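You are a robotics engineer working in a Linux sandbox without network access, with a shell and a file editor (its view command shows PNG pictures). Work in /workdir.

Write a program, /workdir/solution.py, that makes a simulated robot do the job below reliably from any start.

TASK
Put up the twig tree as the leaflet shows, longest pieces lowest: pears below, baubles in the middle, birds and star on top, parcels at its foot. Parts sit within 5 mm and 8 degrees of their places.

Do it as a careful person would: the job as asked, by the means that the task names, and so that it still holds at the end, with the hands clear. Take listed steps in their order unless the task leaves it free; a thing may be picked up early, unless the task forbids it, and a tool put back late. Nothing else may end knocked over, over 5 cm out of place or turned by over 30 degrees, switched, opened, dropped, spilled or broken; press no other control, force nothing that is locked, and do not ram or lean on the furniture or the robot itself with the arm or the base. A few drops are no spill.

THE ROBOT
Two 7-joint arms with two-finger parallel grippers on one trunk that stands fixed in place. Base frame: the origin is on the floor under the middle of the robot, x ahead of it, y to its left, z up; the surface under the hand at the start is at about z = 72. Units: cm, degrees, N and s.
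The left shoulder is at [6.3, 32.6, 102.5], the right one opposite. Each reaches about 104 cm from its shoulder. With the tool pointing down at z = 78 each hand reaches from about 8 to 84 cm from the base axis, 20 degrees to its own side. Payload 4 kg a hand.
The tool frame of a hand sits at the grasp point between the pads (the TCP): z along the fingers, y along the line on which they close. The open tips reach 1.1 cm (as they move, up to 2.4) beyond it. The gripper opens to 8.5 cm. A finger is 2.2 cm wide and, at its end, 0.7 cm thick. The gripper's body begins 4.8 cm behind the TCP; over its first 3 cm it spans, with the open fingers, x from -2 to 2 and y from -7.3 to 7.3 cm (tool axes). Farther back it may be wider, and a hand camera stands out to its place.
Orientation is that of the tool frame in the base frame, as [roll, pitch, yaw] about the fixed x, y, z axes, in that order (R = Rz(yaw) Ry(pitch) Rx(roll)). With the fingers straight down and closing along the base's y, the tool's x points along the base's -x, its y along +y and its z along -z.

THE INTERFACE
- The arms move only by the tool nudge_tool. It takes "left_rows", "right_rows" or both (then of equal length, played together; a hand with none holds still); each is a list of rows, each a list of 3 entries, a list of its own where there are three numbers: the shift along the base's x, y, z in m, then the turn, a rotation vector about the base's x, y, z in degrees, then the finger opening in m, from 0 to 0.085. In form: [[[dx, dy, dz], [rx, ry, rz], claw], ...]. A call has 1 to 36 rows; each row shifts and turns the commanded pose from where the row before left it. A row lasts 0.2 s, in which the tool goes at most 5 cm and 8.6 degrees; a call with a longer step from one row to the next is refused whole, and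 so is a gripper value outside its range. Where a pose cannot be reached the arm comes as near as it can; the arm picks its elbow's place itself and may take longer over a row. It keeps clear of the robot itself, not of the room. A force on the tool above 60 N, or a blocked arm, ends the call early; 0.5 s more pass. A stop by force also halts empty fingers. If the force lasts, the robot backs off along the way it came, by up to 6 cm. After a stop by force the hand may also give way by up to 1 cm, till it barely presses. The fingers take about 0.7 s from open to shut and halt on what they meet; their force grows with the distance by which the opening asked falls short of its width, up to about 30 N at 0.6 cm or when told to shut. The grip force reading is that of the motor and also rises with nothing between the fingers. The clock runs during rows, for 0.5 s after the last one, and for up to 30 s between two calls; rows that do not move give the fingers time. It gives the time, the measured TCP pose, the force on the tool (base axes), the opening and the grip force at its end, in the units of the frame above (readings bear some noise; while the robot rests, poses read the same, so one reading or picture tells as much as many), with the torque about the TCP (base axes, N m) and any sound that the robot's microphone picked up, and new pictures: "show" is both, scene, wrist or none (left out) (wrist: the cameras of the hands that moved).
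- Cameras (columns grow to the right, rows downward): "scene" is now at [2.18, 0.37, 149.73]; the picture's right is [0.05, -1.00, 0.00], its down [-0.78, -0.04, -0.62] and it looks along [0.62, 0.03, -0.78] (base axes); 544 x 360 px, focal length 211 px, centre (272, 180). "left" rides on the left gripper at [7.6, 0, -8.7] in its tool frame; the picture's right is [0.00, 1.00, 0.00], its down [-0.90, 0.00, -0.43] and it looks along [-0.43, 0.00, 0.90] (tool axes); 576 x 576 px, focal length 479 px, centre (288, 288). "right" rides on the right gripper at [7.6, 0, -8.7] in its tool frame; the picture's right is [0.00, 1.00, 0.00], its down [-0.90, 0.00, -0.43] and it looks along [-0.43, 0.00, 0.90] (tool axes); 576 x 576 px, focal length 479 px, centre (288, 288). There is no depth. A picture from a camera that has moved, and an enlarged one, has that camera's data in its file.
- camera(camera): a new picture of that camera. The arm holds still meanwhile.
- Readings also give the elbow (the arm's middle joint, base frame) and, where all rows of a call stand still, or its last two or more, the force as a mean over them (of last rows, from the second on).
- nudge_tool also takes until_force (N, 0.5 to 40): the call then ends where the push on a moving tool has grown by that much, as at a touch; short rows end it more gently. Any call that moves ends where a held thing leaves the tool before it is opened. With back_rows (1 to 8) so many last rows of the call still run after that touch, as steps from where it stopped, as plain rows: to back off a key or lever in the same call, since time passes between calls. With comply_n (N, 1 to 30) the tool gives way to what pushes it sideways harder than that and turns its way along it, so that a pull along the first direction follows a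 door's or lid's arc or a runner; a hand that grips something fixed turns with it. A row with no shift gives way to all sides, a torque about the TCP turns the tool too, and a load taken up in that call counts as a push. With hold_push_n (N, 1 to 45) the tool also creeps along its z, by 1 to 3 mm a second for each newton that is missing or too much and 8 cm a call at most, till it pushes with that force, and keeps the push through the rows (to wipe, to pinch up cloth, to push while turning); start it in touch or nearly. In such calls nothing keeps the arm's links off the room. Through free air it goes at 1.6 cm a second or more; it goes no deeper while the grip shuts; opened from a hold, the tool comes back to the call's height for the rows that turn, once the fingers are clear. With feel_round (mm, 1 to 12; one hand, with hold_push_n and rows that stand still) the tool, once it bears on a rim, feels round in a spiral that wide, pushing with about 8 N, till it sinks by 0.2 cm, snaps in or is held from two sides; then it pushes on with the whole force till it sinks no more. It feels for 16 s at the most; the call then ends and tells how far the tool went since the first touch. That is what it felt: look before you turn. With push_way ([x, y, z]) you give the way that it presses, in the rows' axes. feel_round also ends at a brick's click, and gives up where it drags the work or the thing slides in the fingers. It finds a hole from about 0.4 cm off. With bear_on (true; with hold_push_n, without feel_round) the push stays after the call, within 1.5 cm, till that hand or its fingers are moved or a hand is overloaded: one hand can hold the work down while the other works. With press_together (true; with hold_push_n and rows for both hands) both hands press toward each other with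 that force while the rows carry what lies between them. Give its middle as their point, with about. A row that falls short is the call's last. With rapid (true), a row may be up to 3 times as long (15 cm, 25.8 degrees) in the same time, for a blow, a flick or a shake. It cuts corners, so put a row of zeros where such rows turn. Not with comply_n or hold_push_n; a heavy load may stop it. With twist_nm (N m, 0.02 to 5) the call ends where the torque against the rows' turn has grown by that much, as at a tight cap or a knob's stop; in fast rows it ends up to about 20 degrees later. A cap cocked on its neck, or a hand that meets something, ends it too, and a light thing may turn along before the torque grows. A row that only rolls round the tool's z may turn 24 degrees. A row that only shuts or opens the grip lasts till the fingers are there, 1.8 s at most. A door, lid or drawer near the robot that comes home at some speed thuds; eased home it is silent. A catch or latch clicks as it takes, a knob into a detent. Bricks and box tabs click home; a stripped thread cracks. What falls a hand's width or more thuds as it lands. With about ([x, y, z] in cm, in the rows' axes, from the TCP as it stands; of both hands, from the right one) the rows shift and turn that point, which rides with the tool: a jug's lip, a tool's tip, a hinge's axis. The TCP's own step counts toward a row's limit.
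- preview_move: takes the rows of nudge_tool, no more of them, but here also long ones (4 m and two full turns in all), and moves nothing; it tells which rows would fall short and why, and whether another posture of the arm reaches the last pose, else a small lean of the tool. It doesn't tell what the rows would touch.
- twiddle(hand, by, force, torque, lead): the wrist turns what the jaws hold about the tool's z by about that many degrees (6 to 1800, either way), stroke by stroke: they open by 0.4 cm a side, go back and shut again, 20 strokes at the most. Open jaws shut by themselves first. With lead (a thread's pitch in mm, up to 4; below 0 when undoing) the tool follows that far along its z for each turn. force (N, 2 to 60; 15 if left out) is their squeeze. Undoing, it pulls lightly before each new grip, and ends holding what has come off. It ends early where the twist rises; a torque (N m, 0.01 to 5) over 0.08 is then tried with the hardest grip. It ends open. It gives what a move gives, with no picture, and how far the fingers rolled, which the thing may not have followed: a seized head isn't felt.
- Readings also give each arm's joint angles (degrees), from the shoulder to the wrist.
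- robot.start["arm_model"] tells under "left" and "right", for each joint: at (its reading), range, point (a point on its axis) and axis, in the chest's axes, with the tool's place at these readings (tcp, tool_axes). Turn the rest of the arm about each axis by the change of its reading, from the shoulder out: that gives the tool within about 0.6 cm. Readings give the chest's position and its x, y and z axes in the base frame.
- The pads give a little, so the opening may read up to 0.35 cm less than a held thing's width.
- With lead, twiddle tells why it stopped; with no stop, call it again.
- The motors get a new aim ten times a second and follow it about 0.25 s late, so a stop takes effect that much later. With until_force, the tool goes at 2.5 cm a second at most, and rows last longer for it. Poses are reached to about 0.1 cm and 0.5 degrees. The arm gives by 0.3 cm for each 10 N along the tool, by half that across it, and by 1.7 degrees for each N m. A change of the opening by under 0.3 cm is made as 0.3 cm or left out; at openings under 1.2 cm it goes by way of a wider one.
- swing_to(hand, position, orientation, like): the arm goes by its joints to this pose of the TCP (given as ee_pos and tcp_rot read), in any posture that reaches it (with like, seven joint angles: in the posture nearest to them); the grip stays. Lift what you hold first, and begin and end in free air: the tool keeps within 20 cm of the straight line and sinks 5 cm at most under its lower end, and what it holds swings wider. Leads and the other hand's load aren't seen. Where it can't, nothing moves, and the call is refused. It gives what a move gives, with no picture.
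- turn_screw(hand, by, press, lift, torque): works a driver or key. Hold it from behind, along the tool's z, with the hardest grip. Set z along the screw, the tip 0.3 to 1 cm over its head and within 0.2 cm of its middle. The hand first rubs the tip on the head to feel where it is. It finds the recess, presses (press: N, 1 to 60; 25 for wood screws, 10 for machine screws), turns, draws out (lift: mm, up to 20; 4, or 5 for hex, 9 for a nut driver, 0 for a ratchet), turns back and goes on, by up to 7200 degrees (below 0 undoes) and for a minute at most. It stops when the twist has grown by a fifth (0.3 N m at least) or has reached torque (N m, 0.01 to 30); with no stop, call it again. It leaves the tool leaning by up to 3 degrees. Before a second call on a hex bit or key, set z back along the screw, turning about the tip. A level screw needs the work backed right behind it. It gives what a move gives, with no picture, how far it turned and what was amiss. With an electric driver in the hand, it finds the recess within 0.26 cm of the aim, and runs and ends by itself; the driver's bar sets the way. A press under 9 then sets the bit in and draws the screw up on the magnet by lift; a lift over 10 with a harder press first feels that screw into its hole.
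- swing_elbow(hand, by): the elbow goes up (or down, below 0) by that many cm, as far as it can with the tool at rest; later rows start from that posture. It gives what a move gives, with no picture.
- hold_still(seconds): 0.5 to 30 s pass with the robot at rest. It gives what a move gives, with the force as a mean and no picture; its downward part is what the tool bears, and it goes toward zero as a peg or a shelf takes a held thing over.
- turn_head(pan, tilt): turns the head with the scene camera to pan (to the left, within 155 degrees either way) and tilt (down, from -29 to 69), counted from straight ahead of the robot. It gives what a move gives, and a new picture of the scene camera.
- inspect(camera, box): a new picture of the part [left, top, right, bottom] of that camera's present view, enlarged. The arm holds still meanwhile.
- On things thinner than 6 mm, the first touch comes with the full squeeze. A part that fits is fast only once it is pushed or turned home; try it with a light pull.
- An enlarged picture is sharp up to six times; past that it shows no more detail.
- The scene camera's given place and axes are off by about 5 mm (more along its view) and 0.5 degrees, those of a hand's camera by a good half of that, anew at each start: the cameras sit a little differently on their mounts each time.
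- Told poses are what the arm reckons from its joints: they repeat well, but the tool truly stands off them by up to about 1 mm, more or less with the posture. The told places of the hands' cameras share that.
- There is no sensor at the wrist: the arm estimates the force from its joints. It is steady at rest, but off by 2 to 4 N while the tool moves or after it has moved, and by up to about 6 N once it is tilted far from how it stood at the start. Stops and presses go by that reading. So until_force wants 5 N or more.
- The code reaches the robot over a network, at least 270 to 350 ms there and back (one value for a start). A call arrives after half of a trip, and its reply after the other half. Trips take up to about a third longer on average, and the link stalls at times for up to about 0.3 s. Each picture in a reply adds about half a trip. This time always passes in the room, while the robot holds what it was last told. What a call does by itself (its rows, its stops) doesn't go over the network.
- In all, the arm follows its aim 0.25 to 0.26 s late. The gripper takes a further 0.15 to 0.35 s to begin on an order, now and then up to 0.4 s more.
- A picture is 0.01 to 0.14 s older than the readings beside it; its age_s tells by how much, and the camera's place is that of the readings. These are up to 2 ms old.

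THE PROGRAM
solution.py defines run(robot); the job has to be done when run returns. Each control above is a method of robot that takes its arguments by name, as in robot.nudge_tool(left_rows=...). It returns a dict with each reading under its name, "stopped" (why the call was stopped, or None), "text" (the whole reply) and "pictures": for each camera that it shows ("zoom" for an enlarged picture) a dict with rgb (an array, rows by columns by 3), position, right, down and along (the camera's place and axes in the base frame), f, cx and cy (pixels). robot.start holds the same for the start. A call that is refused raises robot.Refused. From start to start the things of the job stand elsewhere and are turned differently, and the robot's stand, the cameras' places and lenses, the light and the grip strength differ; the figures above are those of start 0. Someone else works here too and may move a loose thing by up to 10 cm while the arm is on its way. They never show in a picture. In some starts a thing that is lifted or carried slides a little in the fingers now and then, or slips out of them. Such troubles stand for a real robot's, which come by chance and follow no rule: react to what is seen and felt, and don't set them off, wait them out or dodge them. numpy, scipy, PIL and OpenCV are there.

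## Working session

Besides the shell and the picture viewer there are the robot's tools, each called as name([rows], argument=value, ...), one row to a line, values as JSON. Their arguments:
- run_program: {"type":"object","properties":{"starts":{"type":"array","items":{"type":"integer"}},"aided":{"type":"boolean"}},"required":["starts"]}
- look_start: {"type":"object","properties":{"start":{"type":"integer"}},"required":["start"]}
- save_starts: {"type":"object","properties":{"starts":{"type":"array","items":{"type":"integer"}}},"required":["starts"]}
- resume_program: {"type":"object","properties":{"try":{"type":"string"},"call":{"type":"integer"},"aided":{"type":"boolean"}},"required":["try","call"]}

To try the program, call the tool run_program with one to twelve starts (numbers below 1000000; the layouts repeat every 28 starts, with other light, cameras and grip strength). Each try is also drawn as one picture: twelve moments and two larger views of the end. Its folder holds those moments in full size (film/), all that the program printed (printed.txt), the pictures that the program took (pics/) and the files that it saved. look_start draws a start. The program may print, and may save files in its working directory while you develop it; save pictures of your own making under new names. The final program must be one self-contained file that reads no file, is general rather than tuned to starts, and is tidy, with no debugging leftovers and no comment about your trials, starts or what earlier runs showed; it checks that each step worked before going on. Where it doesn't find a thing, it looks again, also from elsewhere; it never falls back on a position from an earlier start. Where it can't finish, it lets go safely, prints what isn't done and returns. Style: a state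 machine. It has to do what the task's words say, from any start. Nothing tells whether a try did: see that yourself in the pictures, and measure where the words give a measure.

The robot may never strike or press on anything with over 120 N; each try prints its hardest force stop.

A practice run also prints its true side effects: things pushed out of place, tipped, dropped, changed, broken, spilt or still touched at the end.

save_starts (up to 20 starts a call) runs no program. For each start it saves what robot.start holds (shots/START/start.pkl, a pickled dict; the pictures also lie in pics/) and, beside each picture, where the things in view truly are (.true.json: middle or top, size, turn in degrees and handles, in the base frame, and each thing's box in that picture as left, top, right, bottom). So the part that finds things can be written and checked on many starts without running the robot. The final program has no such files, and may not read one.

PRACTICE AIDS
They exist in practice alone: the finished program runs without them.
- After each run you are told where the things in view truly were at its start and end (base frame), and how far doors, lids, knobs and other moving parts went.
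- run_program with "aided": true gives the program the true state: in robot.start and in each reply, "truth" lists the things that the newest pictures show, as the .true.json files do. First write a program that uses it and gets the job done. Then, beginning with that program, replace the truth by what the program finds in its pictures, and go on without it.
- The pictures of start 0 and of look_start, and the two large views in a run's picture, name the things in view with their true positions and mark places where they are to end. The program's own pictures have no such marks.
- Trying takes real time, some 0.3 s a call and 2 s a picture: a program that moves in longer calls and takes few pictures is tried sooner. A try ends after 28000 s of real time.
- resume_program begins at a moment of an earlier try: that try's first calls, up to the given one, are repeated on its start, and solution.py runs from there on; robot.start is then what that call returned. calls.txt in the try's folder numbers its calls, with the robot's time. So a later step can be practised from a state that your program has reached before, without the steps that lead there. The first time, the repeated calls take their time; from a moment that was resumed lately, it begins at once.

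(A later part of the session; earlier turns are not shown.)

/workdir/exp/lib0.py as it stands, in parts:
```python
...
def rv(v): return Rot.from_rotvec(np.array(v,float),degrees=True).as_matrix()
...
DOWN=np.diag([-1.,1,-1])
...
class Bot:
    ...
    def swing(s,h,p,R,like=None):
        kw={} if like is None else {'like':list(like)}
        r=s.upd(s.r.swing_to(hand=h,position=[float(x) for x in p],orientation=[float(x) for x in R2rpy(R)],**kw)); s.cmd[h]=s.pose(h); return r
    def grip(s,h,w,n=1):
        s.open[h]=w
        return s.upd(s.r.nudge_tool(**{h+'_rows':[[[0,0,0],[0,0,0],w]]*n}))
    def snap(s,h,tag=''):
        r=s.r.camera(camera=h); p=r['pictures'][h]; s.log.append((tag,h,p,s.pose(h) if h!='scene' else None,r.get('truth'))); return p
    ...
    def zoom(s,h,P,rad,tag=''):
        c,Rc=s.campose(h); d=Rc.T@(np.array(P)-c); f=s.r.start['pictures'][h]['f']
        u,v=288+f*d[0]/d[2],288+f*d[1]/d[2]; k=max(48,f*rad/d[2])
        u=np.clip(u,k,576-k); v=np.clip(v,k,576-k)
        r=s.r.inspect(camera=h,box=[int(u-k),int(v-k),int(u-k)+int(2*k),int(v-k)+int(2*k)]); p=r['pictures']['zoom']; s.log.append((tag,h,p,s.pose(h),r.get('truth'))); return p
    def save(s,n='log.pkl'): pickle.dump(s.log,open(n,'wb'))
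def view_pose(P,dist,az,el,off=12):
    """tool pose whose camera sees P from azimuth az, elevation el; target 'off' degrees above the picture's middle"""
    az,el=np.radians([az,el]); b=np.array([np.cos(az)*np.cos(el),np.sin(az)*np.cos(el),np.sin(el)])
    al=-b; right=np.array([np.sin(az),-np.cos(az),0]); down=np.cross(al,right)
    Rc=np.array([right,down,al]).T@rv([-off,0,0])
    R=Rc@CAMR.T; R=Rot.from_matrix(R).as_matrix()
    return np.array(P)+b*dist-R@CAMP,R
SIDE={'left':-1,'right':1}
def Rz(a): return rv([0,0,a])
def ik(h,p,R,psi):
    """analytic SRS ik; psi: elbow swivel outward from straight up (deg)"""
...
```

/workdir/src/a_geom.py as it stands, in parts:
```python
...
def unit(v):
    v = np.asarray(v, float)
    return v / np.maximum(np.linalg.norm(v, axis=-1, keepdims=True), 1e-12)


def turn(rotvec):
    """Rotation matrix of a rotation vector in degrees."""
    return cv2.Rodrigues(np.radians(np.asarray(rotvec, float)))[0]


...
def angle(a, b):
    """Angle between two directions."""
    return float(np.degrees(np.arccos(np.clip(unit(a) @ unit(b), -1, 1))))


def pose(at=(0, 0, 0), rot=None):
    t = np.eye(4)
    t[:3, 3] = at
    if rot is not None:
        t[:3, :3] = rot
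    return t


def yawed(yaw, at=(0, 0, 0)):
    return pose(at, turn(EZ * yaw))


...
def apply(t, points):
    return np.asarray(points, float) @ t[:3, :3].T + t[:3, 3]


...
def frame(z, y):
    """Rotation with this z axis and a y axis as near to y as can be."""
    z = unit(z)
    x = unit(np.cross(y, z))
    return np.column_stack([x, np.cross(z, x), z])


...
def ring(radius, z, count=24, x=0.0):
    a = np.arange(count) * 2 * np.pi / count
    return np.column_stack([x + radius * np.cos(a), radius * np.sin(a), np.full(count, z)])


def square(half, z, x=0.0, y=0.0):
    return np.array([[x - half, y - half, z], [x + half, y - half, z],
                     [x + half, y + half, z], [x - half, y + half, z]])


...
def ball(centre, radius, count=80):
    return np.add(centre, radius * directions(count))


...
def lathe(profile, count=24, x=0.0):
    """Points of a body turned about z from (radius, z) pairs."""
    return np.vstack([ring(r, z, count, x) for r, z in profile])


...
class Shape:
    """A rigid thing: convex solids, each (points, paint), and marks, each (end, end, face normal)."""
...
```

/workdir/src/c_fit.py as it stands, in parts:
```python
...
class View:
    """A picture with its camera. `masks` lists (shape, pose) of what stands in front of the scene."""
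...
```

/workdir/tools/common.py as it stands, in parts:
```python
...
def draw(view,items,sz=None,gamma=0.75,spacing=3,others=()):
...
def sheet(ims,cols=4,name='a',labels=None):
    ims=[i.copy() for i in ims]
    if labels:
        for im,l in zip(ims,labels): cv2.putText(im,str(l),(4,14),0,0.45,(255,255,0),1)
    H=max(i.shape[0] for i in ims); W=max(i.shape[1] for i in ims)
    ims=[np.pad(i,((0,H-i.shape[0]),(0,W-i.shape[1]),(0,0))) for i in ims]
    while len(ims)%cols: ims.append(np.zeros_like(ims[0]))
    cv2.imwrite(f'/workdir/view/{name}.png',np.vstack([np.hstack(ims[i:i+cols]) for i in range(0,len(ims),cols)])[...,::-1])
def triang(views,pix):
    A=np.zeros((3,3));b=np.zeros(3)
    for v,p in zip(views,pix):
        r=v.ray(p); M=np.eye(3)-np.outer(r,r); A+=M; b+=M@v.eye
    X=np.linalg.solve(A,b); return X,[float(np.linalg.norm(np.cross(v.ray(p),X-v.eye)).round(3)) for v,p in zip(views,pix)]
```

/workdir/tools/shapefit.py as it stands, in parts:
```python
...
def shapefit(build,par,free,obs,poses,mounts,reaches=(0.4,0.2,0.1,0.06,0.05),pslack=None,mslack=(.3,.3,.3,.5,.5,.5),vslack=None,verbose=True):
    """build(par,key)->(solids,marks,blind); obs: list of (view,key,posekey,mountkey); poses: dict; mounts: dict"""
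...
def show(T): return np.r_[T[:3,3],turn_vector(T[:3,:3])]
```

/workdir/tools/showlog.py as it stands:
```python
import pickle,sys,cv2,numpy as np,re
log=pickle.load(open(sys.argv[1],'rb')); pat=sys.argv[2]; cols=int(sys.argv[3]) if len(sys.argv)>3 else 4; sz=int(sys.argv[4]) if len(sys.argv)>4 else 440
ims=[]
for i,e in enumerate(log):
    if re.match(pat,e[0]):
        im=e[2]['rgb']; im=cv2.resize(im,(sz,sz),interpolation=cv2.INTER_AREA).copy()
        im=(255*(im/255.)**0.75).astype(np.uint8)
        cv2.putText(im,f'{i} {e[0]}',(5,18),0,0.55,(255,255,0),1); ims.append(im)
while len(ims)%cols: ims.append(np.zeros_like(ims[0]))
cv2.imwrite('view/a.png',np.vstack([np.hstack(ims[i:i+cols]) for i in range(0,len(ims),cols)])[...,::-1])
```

```bash
cd /workdir; d=$(ls -d runs/* | tail -1); cat $d/out.txt; python3 tools/showlog.py $d/log.pkl 'grip|.*trunk|pear|bird|bauble' 5 380
```

```text
look [ 42.          10.51376573 103.07797422] [-48.65604718  31.88662774 -59.65286386 116.46148143 -44.57208284
  48.90013856 -64.16003928]
look [42.          3.16538239 97.14212589] [-29.06422873  50.487222   -40.39664469 123.55613935 -77.74941997
  50.98912455 -18.1905865 ]
mtrunk 1.91 29.8 [-0.5, 1.1, -1.8]
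 lifted [-0.6, 1.1, 0.1] 1.91 
pear 2.74 29.9 [0.3, 1.6, 0.4]
 lifted [0.8, 1.3, -1.8] 2.74 
bird 2.09 30.1 [-1.8, -0.1, -2.1]
 lifted [-1.5, 0.4, -0.3] 2.09 
bauble 2.52 29.8 [1.1, -1.0, -0.6]
 lifted [1.0, -0.3, -1.0] 2.52 
```

View /workdir/view/a.png

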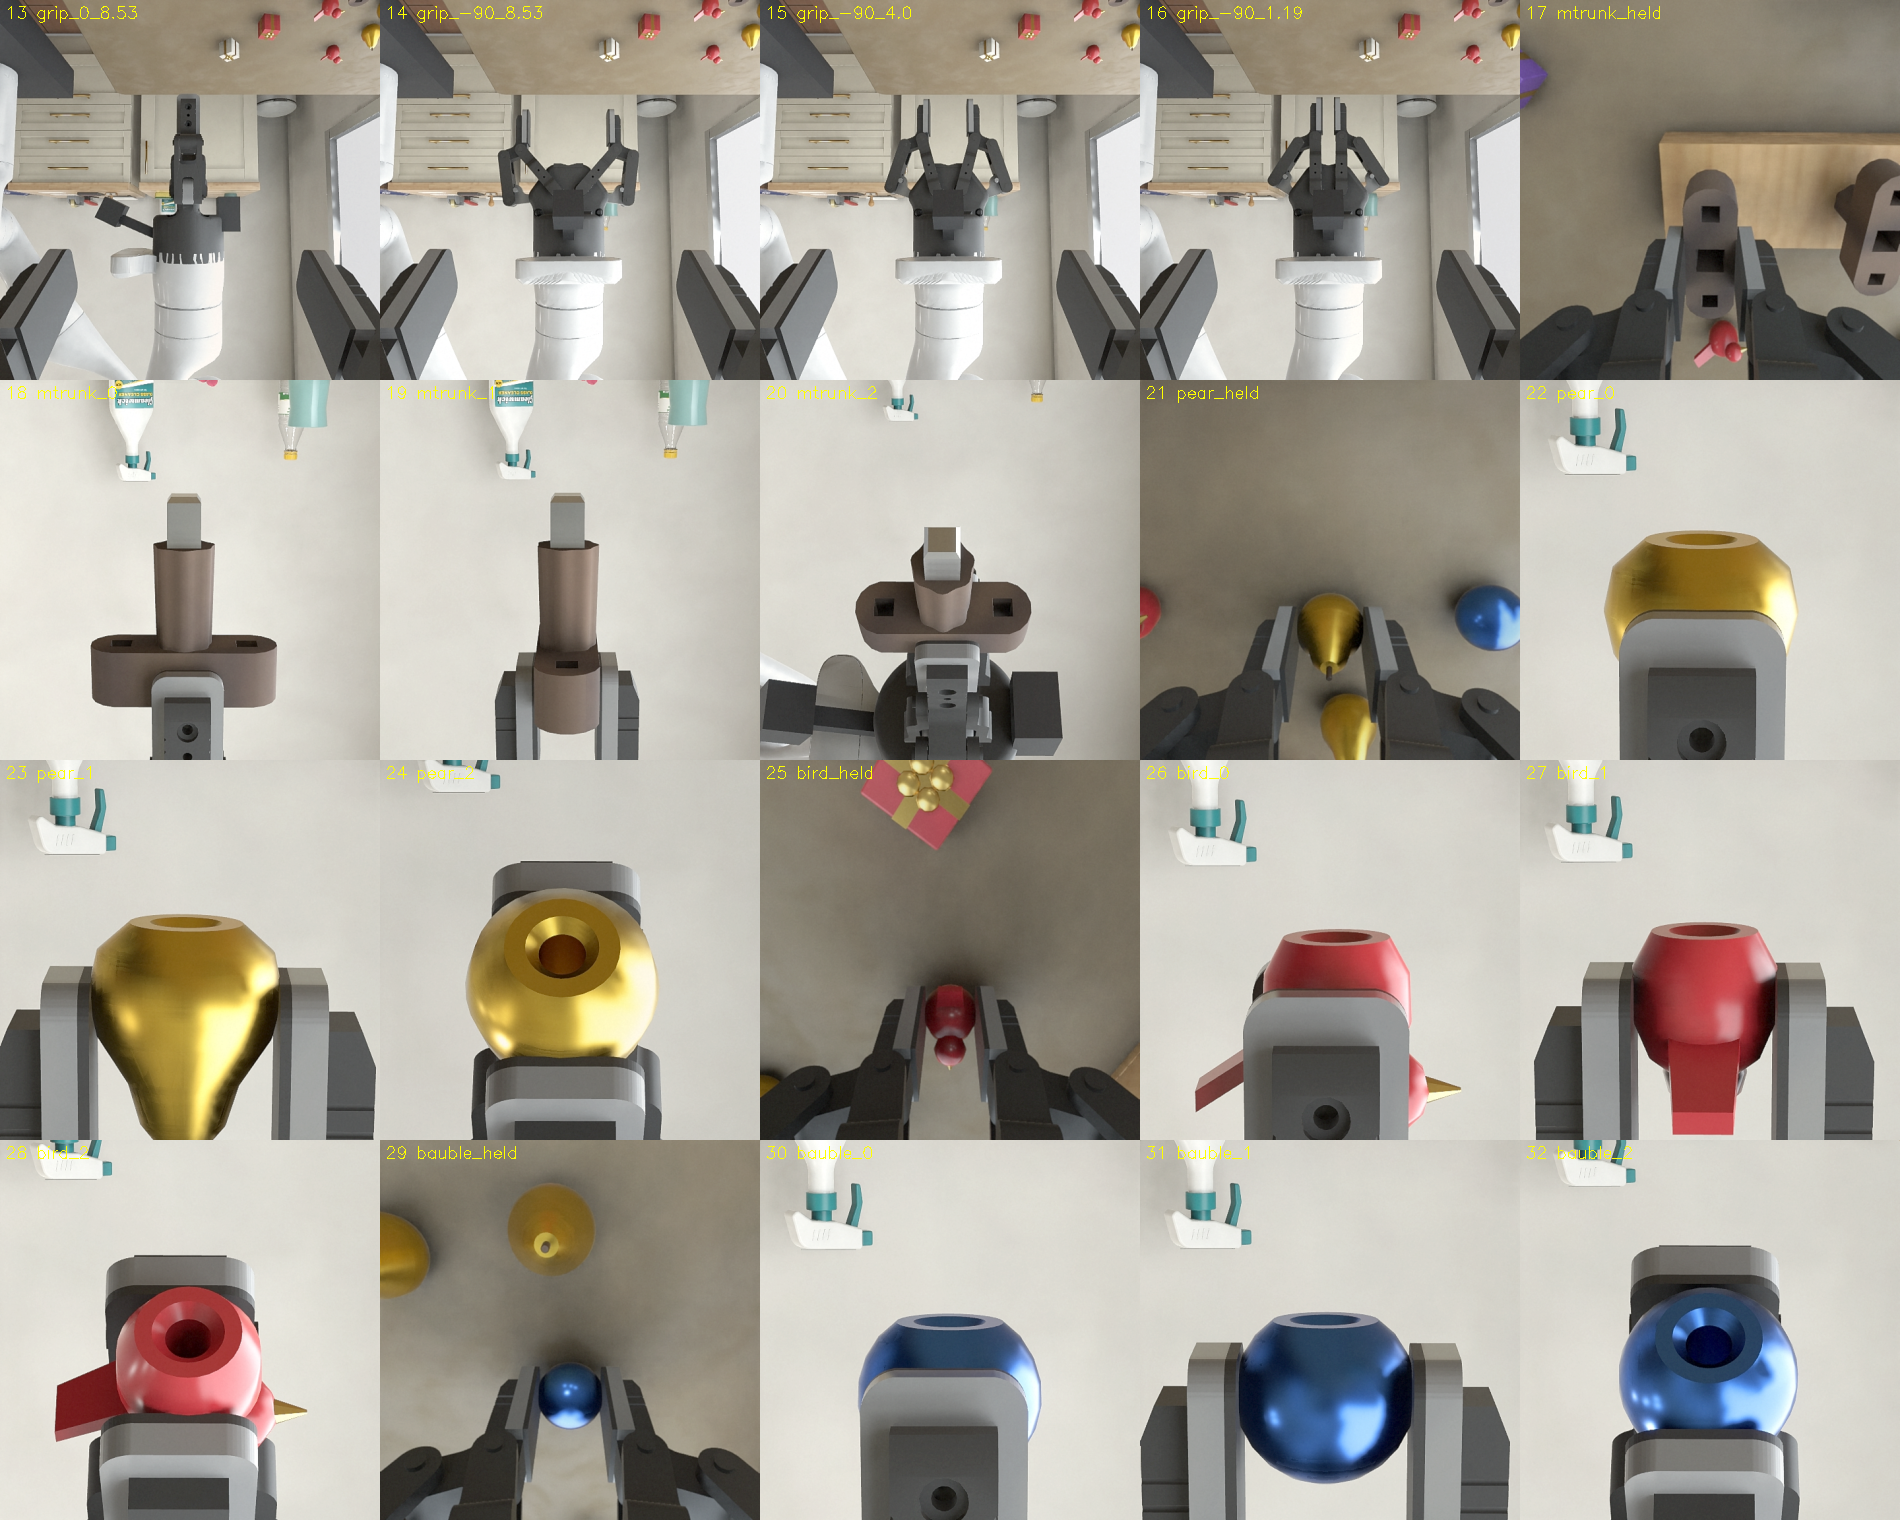

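```bash
cd /workdir; cat > tools/fitbr.py <<'E'
exec(open('/workdir/tools/common.py').read()); exec(open('/workdir/tools/shapefit.py').read())
log=pickle.load(open('/workdir/runs/005_start0/log.pkl','rb')); M0=pickle.load(open('view/cal006.pkl','rb'))[0][1]
V=[View(e[2],M0[e[1]]) for e in log]
def P(i,x,y): return np.array([x-440*(i%4),y-440*(i//4)])*576/440
K={}
for n,d in {'L tip':{0:(194,15),1:(628,83),2:(1246,132),3:(1357,165)},'L cup':{0:(195,45),1:(632,81),2:(1227,124),3:(1383,152)},'L b2':{0:(255,76),1:(696,87),2:(1241,162),3:(1443,106)},'L b1':{0:(159,223),1:(598,230),2:(1068,193),3:(1493,265)},'L hub':{0:(234,393),1:(674,386),2:(995,354),3:(1666,333)},
 'L j1':{0:(218,272),1:(657,270),2:(1074,257),3:(1565,255)},'L j2':{0:(208,140),1:(647,148),2:(1165,168),3:(1462,180)},
 'S tip':{4:(28,622),5:(598,518),6:(921,764)},'S cup':{4:(65,671),5:(579,572),6:(982,770)},'S b1':{4:(183,744),5:(624,717),6:(1086,762)},'S hub':{4:(332,648),5:(752,722),6:(1153,586)},'S peg':{4:(398,735),5:(714,818),6:(1296,598)},'S j1':{4:(247,685),5:(680,700),6:(1120,675)},'S j2':{4:(152,705),5:(597,653),6:(1067,740)},
 'M tip':{7:(1348,682),8:(26,1146),9:(515,1016),10:(991,1252)},'M b2':{7:(1409,588),8:(80,1044),9:(634,979),10:(953,1151)},'M b1':{7:(1511,722),8:(187,1138),9:(601,1102),10:(1115,1142)},'M hub':{7:(1670,709),8:(343,1170),9:(711,1233),10:(1208,1081)},'M cup':{7:(1384,664),8:(55,1108),9:(556,1006),10:(995,1203)},'M j1':{7:(1575,680),8:(245,1124),9:(672,1142),10:(1125,1102)},'M j2':{7:(1465,654),8:(140,1088),9:(625,1050),10:(1035,1140)},'M peg':{7:(1730,668),8:(402,1093),9:(780,1205),10:(1218,972)}}.items():
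    K[n]=triang([V[i] for i in d],[P(i,*d[i]) for i in d])[0]
PO={}
for b in 'LMS':
    z=unit(K[b+' hub']-K[b+' peg']) if b!='L' else unit(K['L tip']-K['L cup']); y=np.cross(z,K[b+' cup']-K[b+' hub']); R=frame(z,y); PO[b]=T=pose(K[b+' hub']-0.7*z,R)
    print(b,{n[2:]:apply(inv(T),X).round(2).tolist() for n,X in K.items() if n[0]==b})
pickle.dump(PO,open('view/po.pkl','wb'))
E
python3 tools/fitbr.py
```

```text
L {'tip': [7.91, 0.0, 4.24], 'cup': [7.91, 0.0, 3.12], 'b2': [7.59, -1.4, 2.07], 'b1': [4.36, 1.39, 1.41], 'hub': [0.0, 0.0, 0.7], 'j1': [3.14, 0.06, 0.94], 'j2': [6.26, -0.06, 1.72]}
M {'tip': [5.8, -0.05, 4.7], 'b2': [6.0, -1.4, 2.48], 'b1': [3.53, 1.38, 1.83], 'hub': [0.0, -0.0, 0.7], 'cup': [5.87, -0.0, 3.56], 'j1': [2.31, 0.09, 1.12], 'j2': [4.67, -0.11, 2.06], 'peg': [0.0, -0.0, -1.69]}
S {'tip': [3.94, -0.03, 4.5], 'cup': [4.0, 0.0, 3.37], 'b1': [2.85, 1.41, 1.59], 'hub': [0.0, 0.0, 0.7], 'peg': [0.0, 0.0, -1.78], 'j1': [1.61, 0.25, 1.15], 'j2': [3.23, 0.04, 1.83]}
```

```bash
cd /workdir; cat > tools/fitbr2.py <<'E'
exec(open('/workdir/tools/common.py').read()); exec(open('/workdir/tools/shapefit.py').read())
log=pickle.load(open('/workdir/runs/005_start0/log.pkl','rb')); M0=pickle.load(open('view/cal006.pkl','rb'))[0][1]
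PO=pickle.load(open('view/po.pkl','rb'))
def build(p,k):
    L=p['L'+k]; g=lambda f,z:np.array([f*L+0,0,z])
    P=[np.array([p['x0'],0,p['z0']]),np.array([p['x1'+k],0,p['z1']]),np.array([p['x2'+k],0,p['z2']]),np.array([L,0,p['z3']])]
    r=[p['r0'],p['r1'],p['r2'],p['r3']]
    b1=np.array([p['b1x'+k],1.4,p['b1z']]); b2=np.array([p['b2x'+k],-1.4,p['b2z']])
    sol=[(box((-p['hx'],-p['hy'],0),(p['hx'],p['hy'],p['hz']),p['ro']),0),(np.vstack([square(p['pg'],0),square(p['pg'],-p['pl']+p['pc']),square(p['pt'],-p['pl'])]),1)]
    sol+=[(rod(P[i],P[i+1],r[i],r[i+1]),0) for i in range(3)]
    sol+=[(lathe([(p['c0'],p['cz0']),(p['c1'],p['cz1'])],16,L),2),(lathe([(p['pr'],p['cz1']),(p['pr'],p['pz']),(p['pr2'],p['tz'])],12,L),3)]
    sol+=[(rod(P[1],b1,p['sr'],p['sr2'],8),0),(rod(P[2],b2,p['sr'],p['sr2'],8),0),(ball(b1,p['br']),4),(ball(b2,p['br']),4)]
    return sol,rim(ring(p['c1'],p['cz1'],16,L)),()
par=dict(LL=7.95,LM=6.0,LS=4.05,x0=0.3,z0=0.7,z1=1.1,z2=1.9,z3=2.9,x1L=3.1,x1M=2.3,x1S=1.6,x2L=6.3,x2M=4.7,x2S=3.2,r0=.35,r1=.33,r2=.31,r3=.29,b1xL=4.4,b1xM=3.55,b1xS=2.85,b2xL=7.6,b2xM=6.0,b2xS=4.4,b1z=1.65,b2z=2.4,
 hx=.65,hy=.65,hz=1.4,ro=.15,pg=.3,pl=1.6,pc=.2,pt=.2,c0=.35,c1=.65,cz0=2.85,cz1=3.4,pr=.18,pz=4.3,pr2=.06,tz=4.6,sr=.17,sr2=.13,br=.22)
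PO['L']=PO['L']@pose((0,0,0),turn([0,2,0]))
key={'l':'L','s':'S','m':'M'}
obs=[(View(e[2]),key[e[0][0]],key[e[0][0]],'left') for e in log[:11]]
p,PP,MM,VV=shapefit(build,par,[],obs,PO,{'left':M0['left']},mslack=(.02,.02,.02,.02,.02,.02),vslack=(.03,.03,.03,.03,.03,.03),reaches=(0.4,0.3,0.2),verbose=False)
p,PP,MM,VV=shapefit(build,par,[k for k in par if k not in('x0','pl')],obs,PP,MM,mslack=(.02,.02,.02,.02,.02,.02),vslack=(.03,.03,.03,.03,.03,.03),reaches=(0.3,0.2,0.12,0.08,0.05,0.04))
for k in PP: 
    sh=Shape(*build(p,k)); print(k,show(PP[k]),apply(PP[k],sh.centre),angle(PP[k][:3,2],EZ),apply(PP[k],sh.points)[:,2].min(),np.ptp(sh.points,axis=0), PP[k][2,:3])
sheet([draw(obs[i][0],[(Shape(*build(p,obs[i][1])),PP[obs[i][2]])]) for i in (3,4,5,6,8,10)],3)
E
python3 tools/fitbr2.py
```

```text
med|res| mm [0.05, 0.05, 0.07, 0.03, 0.03, 0.05, 0.04, 0.03, 0.04, 0.05, 0.04]
LL=7.871, LM=5.985, LS=4.090, z0=0.844, z1=1.016, z2=1.724, z3=2.710, x1L=3.097, x1M=2.336, x1S=1.610, x2L=6.292, x2M=4.830, x2S=3.269, r0=0.349, r1=0.350, r2=0.343, r3=0.346, b1xL=4.382, b1xM=3.636, b1xS=2.887, b2xL=7.576, b2xM=6.064, b2xS=4.547, b1z=1.505, b2z=2.220, hx=0.695, hy=0.647, hz=1.504, ro=0.188, pg=0.260, pc=0.200?, pt=0.264, c0=0.409, c1=0.710, cz0=2.613, cz1=3.314, pr=0.251, pz=4.152, pr2=0.089, tz=4.408, sr=0.157, sr2=0.162, br=0.257
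L [  61.91    28.475   73.611   39.344    2.522 -168.839] [57.782 27.981 73.127] 26.242339096123143 72.00312561180182 [9.276 3.307 6.008] [-0.442 -0.002  0.897]
M [ 46.468  17.995  73.391   5.919  48.282 -96.417] [46.061 14.737 72.954] 42.7399059784955 71.80611530117179 [7.391 3.307 6.008] [-0.489 -0.47   0.734]
S [ 67.467  30.23   72.742  77.096 -51.449 -38.313] [67.335 27.766 73.059] 90.38269535284014 71.81139913247539 [5.497 3.307 6.008] [ 0.159  0.987 -0.007]
```

View /workdir/view/a.png

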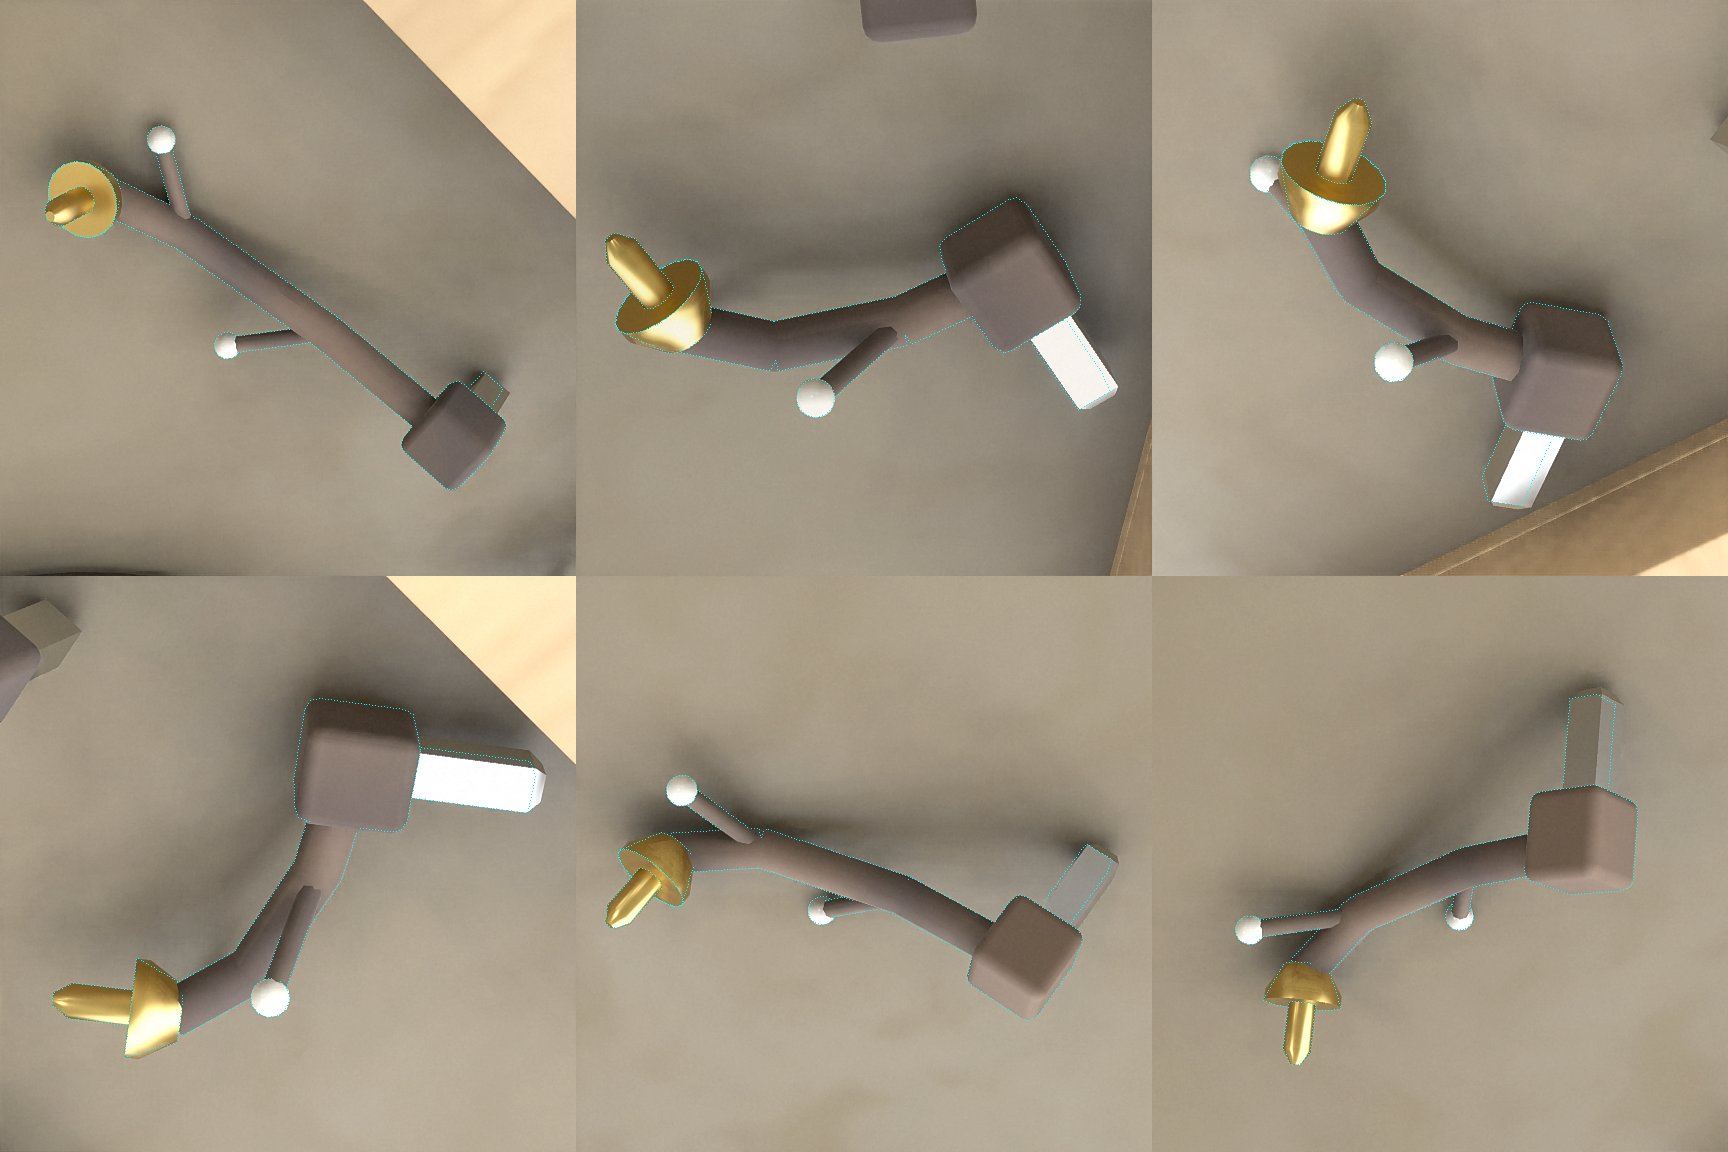

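```bash
cd /workdir; cat > tools/fitrest.py <<'E'
exec(open('/workdir/tools/common.py').read()); exec(open('/workdir/tools/shapefit.py').read())
log=pickle.load(open('/workdir/runs/005_start0/log.pkl','rb')); M0=pickle.load(open('view/cal006.pkl','rb'))[0][1]
log7=pickle.load(open('/workdir/runs/007_start0/log.pkl','rb'))
def creases(h,z0,z1): return [((x*h,y*h,z0),(x*h,y*h,z1),unit((x,y,0))) for x in(-1,1) for y in(-1,1)]
def stadium(a,r,z):
    t=np.radians(np.linspace(-90,90,7)); h=np.column_stack([a+r*np.cos(t),r*np.sin(t),np.full(7,z)]); return np.vstack([h,h*[-1,-1,1]])
def held(i):  # left view expressed in right tool frame
    v=View(log7[i][2]); return v
kw=dict(mslack=(.02,.02,.02,.02,.02,.02),vslack=(.06,.06,.06,.06,.06,.06))
ims=[]
def go(build,par,fixed,obs,PO,show_i,ps=None):
    p,PP,MM,VV=shapefit(build,par,[],obs,PO,dict(M0),reaches=(0.5,0.4,0.3),verbose=False,pslack=ps,**kw)
    p,PP,MM,VV=shapefit(build,par,[k for k in par if k not in fixed],obs,PP,MM,reaches=(0.3,0.2,0.12,0.08,0.05,0.04),pslack=ps,**kw)
    for k in PP: print('  ',k,show(PP[k]))
    ims.extend(draw(obs[i][0],[(Shape(*build(p,obs[i][1])),PP[obs[i][2]])],420) for i in show_i)
X=np.array([42,-12,98.]); Rx=lambda a:turn([a,0,0])
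def heldpose(i,up,yaw,dz):
    R=[np.eye(3),turn([0,0,-90]),Rx(45)][i]; return pose(X+[0,0,up],R)@yawed(yaw,(0,0,dz))
def trunk(p,k):
    H=p['H'+k]
    sol=[(np.vstack([stadium(p['a'],p['r'],H),stadium(p['a'],p['r'],H-p['t'])]),0),(lathe([(p['rs'],0),(p['rs'],H-p['t'])],12),0),(np.vstack([square(p['pg'],0),square(p['pg'],-p['pl']+p['pc']),square(p['pt'],-p['pl'])]),1)]
    return sol,rim(stadium(p['a'],p['r'],H))+rim(square(p['hs'],H))+rim(square(p['hb'],H,p['xb']))+rim(square(p['hb'],H,-p['xb']))+creases(p['pg'],0,-p['pl']+p['pc'])+rim(stadium(p['a'],p['r'],H-p['t']),-EZ)+rim(square(p['pt'],-p['pl']),-EZ),()
par=dict(HM=5.0,HS=3.6,a=1.95,r=1.0,t=1.8,rs=.85,pg=.5,pl=1.6,pc=.2,pt=.4,hs=.52,hb=.32,xb=1.95)
obs=[(View(log[i][2]),'M','M','right') for i in (16,17,18,19)]+[(View(log[i][2]),'S','S','right') for i in (20,21,22)]+[(held(18+i),'M',f'h{i}','left') for i in range(3)]
PO={'M':yawed(-86,(58.8,-5.7,74.2)),'S':yawed(-86,(66.1,-5.1,74.2))}; PO.update({f'h{i}':heldpose(i,4,0,74.2-80.3) for i in range(3)})
go(trunk,par,(),obs,PO,(2,7,9))
def orn(name,prof,idx,i7,T,dz,extra=None,ep={}):
    par={f'r{i}':r for i,(r,z) in enumerate(prof)}; par.update({f'z{i}':z for i,(r,z) in enumerate(prof)}); par.update(ep); par['rh']=.5
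    def b(p,k):
        pr=[(p[f'r{i}'],p[f'z{i}']) for i in range(len(prof))]
        sol=extra(p,pr) if extra else [(lathe(pr),0)]
        return sol,rim(ring(p['r0'],0),-EZ)+rim(ring(p['rh'],0),-EZ),()
    obs=[(View(log[i][2]),0,'t','right') for i in idx]+[(held(i7+i),0,f'h{i}','left') for i in (1,2)]
    PO={'t':T}; PO.update({f'h{i}':heldpose(i,0,0,dz) for i in (1,2)})
    print(name); go(b,par,['z%d'%i for i in range(len(prof)-1)],obs,PO,(1,len(idx),len(idx)+1),ps={'t':(1,1,.05,.2,.2,5),'h1':(1,1,1,2,2,2),'h2':(1,1,1,2,2,2)})
orn('pear',[(.85,0),(1.25,.4),(1.4,1.0),(1.25,1.6),(.8,2.5),(.6,3.3),(.3,3.8)],(23,24,25),22,yawed(0,(68.6,-17.8,72)),72-75.1,lambda p,pr:[(lathe(pr[:4]),0),(lathe(pr[3:5]),0),(lathe(pr[4:]),0),(lathe([(.1,3.8),(.1,p['zs'])],8),1)],dict(zs=4.3))
orn('bauble',[(.8,0),(1.15,.45),(1.3,1.05),(1.15,1.65),(.8,2.05),(.4,2.27),(.05,2.33)],(30,31,32),30,yawed(0,(74.8,-17.3,72)),72-75.0)
orn('bird',[(.8,0),(1.05,.6),(1.05,1.2),(.85,1.7),(.4,2.0)],(26,27,28,29),26,yawed(26,(60.5,-17.3,72)),72-74.9,lambda p,pr:[(lathe(pr),0),(ball((p['hx'],0,p['hz']),p['hr']),0),(rod(np.array([p['hx']+.5,0,p['hz']]),np.array([p['bx'],0,p['hz']]),.2,.02,6),1),(np.array([[x,y*p['tw'],z+d] for x,z in((-.8,p['tz0']),(p['tx'],p['tz1'])) for y in(-1,1) for d in(-.12,.12)]),0)],dict(hx=.7,hz=2.2,hr=.6,bx=1.8,tw=.42,tx=-1.9,tz0=1.4,tz1=2.2))
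def parcel(p,k):
    h=p['h']; sol=[(box((-h,-h,0),(h,h,p['H']),0.05),0)]+[(ball((x*p['bx'],y*p['bx'],p['bz']),p['br'],40),1) for x in(-1,1) for y in(-1,1)]
    m=rim(square(h-.02,p['H']))+[((s*p['rb'],.6*t,p['H']),(s*p['rb'],h*t,p['H']),EZ) for s in(-1,1) for t in(-1,1)]+[((.6*t,s*p['rb'],p['H']),(h*t,s*p['rb'],p['H']),EZ) for s in(-1,1) for t in(-1,1)]
    return sol,m,()
print('parcel'); go(parcel,dict(h=1.2,H=2.4,bx=.3,bz=2.5,br=.3,rb=.22),(),[(View(log[i][2]),0,'t','right') for i in (33,34,35,36)],{'t':yawed(170,(53.6,-21.6,72))},(0,1,2),ps={'t':(1,1,.05,.2,.2,5)})
sheet(ims,4)
E
python3 tools/fitrest.py
```

```text
med|res| mm [0.02, 0.03, 0.03, 0.03, 0.03, 0.03, 0.03, 0.03, 0.03, 0.04]
HM=5.004, HS=3.659, a=2.040, r=0.957, t=1.788, rs=0.927, pg=0.518, pl=1.556, pc=0.260, pt=0.393, hs=0.524, hb=0.323, xb=1.997
   M [ 58.934  -5.648  74.196  -0.005  -0.04  -86.119]
   S [ 66.212  -5.117  74.161  -0.022   0.007 -86.114]
   h0 [ 41.797 -12.156  95.844   0.386  -0.139  -0.345]
   h1 [ 41.91  -11.993  95.854  -0.043  -0.292 -89.744]
   h2 [41.839 -7.693 97.646 45.516 -0.06  -0.108]
pear
med|res| mm [0.08, 0.07, 0.07, 0.03, 0.03]
r0=0.797, r1=1.240, r2=1.386, r3=1.243, r4=0.694, r5=0.589, r6=0.423?, z6=3.798?, zs=4.300?, rh=0.507
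   t [ 68.765 -17.817  71.905  -0.026  -0.089  -0.227]
   h1 [ 41.906 -12.08   94.795   0.335  -1.216 -90.33 ]
   h2 [41.863 -9.907 95.727 46.578 -0.411  0.24 ]
bauble
med|res| mm [0.05, 0.06, 0.05, 0.06, 0.02]
r0=0.746, r1=1.149, r2=1.307, r3=1.143, r4=0.840, r5=0.444, r6=0.050?, z6=2.330?, rh=0.505
   t [ 75.026 -17.292  71.914  -0.009   0.017  -3.118]
   h1 [ 41.97  -11.967  94.827  -1.047  -0.848 -90.405]
   h2 [42.027 -9.838 95.684 44.965 -0.524  0.057]
bird
med|res| mm [0.04, 0.06, 0.07, 0.04, 0.09, 0.1]
r0=0.777, r1=1.041, r2=1.054, r3=0.846, r4=0.510?, z4=2.093?, hx=0.711, hz=2.188, hr=0.606, bx=1.792, tw=0.457, tx=-1.988, tz0=1.226, tz1=2.462, rh=0.447
   t [ 60.724 -17.256  71.989  -0.078  -0.049  25.814]
   h1 [ 42.011 -14.024  95.265  -1.347  -4.467 -89.1  ]
   h2 [41.852 -9.667 95.871 50.585  2.58   5.279]
parcel
med|res| mm [0.06, 0.06, 0.07, 0.04]
h=1.202, H=2.382, bx=0.290, bz=2.401, br=0.289, rb=0.224
   t [ 53.781 -21.539  72.012   0.256   0.642 169.471]
```

View /workdir/view/a.png

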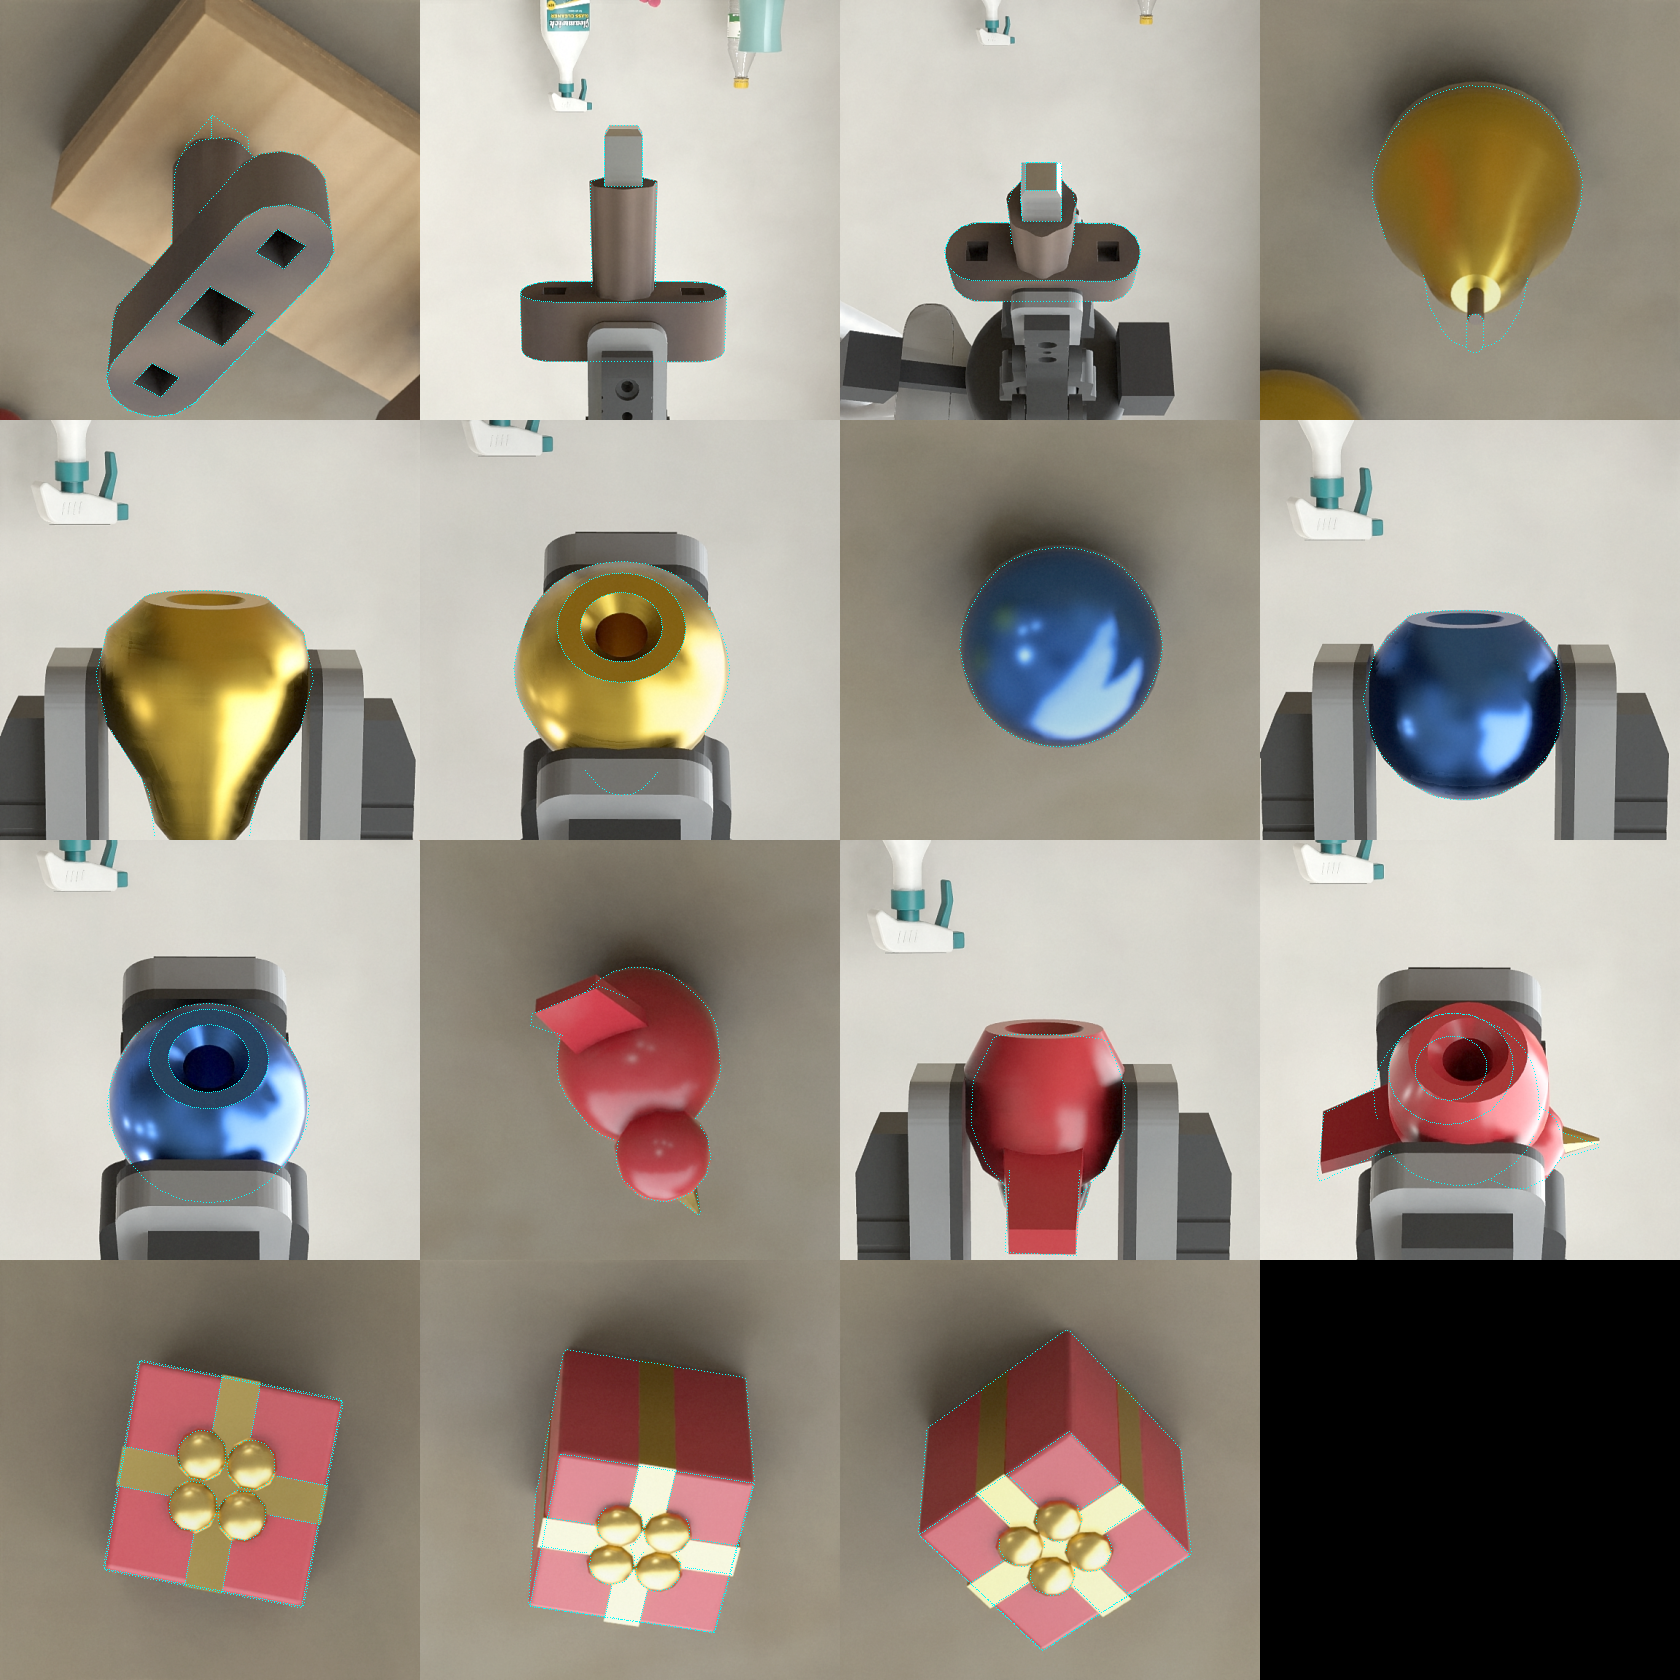

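```bash
cd /workdir; cat > exp/e4.py <<'E'
def run(robot):
    b=Bot(robot); out=open('out.txt','w'); seen={}
    def P(*a): print(*a,file=out,flush=True)
    home={h:np.array([35,-35*SIDE[h],105.]) for h in SIDE}
    for h in SIDE: b.swing(h,home[h],DOWN,like=ik(h,home[h],DOWN,30))
    X=np.array([42,-12,98.])
    p,R=view_pose(X,26,90,-15,off=0); b.swing('left',p,R,like=ik('left',p,R,30))
    # star
    t=np.array([80.7,-4.1,79.5]); R=Rz(4)@rv([0,-30,0])@DOWN; R=rv([0,0,4])@rv([0,-32,0])@DOWN
    b.grip('right',0.05); p=t-2.0*R[:,2]+[0,0,-0.3]
    b.go('right',p-10*R[:,2]+[0,0,3],R); b.snap('right','star_pre'); b.go('right',p,R,step=1.5); r=b.grip('right',0.0); P('star',r['right_width']); b.snap('right','star_held')
    b.go('right',p+[0,0,3],R,step=0.5); b.go('right',p+[-12,0,14],R)
    for i,yw in enumerate((0,-90,-45)):
        RR=Rz(yw)@R; b.go('right',X+[0,0,4]-2*RR[:,2],RR); b.zoom('left',X,6.5,f'star_{i}')
    # leaflet
    b.go('right',[40,-35,100],DOWN); b.swing('left',home['left'],DOWN,like=ik('left',home['left'],DOWN,30))
    for Q in ([90.5,-5,77.5],[91,4,77.5]):
        p,R=view_pose(Q,26,180,22,off=15); b.go('left',p,R); b.zoom('left',Q,5.5,'leaf')
    b.go('left',home['left'],DOWN)
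    # base
    p=np.array([64.8,12.7,77.2+0.2]); b.go('left',p+[0,0,10],DOWN); b.go('left',p,DOWN,step=2); r=b.grip('left',0.0); P('base',r['left_width'],robot.hold_still(seconds=1)['left_wrist_force'])
    b.go('left',p+[0,0,6],DOWN,step=1); P('lifted',robot.hold_still(seconds=1)['left_wrist_force'])
    q=np.array([36,3,77.45]); b.go('left',q+[0,0,6],Rz(50)@DOWN,step=2.5); b.go('left',q,step=1); b.grip('left',0.085); b.go('left',q+[0,0,20]); b.snap('left','base')
    b.go('left',home['left'],DOWN)
    b.go('right',p*0+[50,-20,100],DOWN); b.go('right',[75,-10,95],rv([0,-32,0])@DOWN); b.go('right',t-2.0*(rv([0,0,4])@rv([0,-32,0])@DOWN)[:,2]+[0,0,3],rv([0,0,4])@rv([0,-32,0])@DOWN); b.go('right',b.cmd['right'][0]-[0,0,3.2],step=0.5); b.grip('right',0.05); b.go('right',[60,-20,100]); b.snap('right','x'); b.go('right',home['right'],DOWN)
    # hand to hand
    for h in SIDE: b.grip(h,0.02)
    for ang in (45,60,80):
        Rl=rv([-ang,0,0])@Rz(90)@DOWN; Rr=rv([ang,0,0])@DOWN; C=np.array([45,0,100.])
        for h,RR in(('left',Rl),('right',Rr)): b.swing(h,C-12*RR[:,2],RR,like=ik(h,C-12*RR[:,2],RR,30))
        b.go('right',C-2.7*Rr[:,2],Rr)
        for d in (6,4.5,3.5):
            r=b.go('left',C-d*Rl[:,2],Rl); P('hands',ang,d,np.linalg.norm(b.pose('left')[0]-(C-d*Rl[:,2])).round(2),r['stopped'],r['left_wrist_force'])
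        b.snap('left','hh')
        try: P(robot.preview_move(left_rows=[[list(Rl[:,2]*0.005),[0,0,0],0.02]]*8)['text'][:600])
        except Exception as e: P(e)
        b.go('left',C-12*Rl[:,2],Rl)
    for e in b.log:
        for t in e[4] or []: seen[t['name']]=t
    for n in seen: P(n,seen[n]['size'],seen[n]['centre'],seen[n]['yaw'])
    b.save()
E
cat exp/lib0.py exp/e4.py > solution.py
```

```text
(no output)
```

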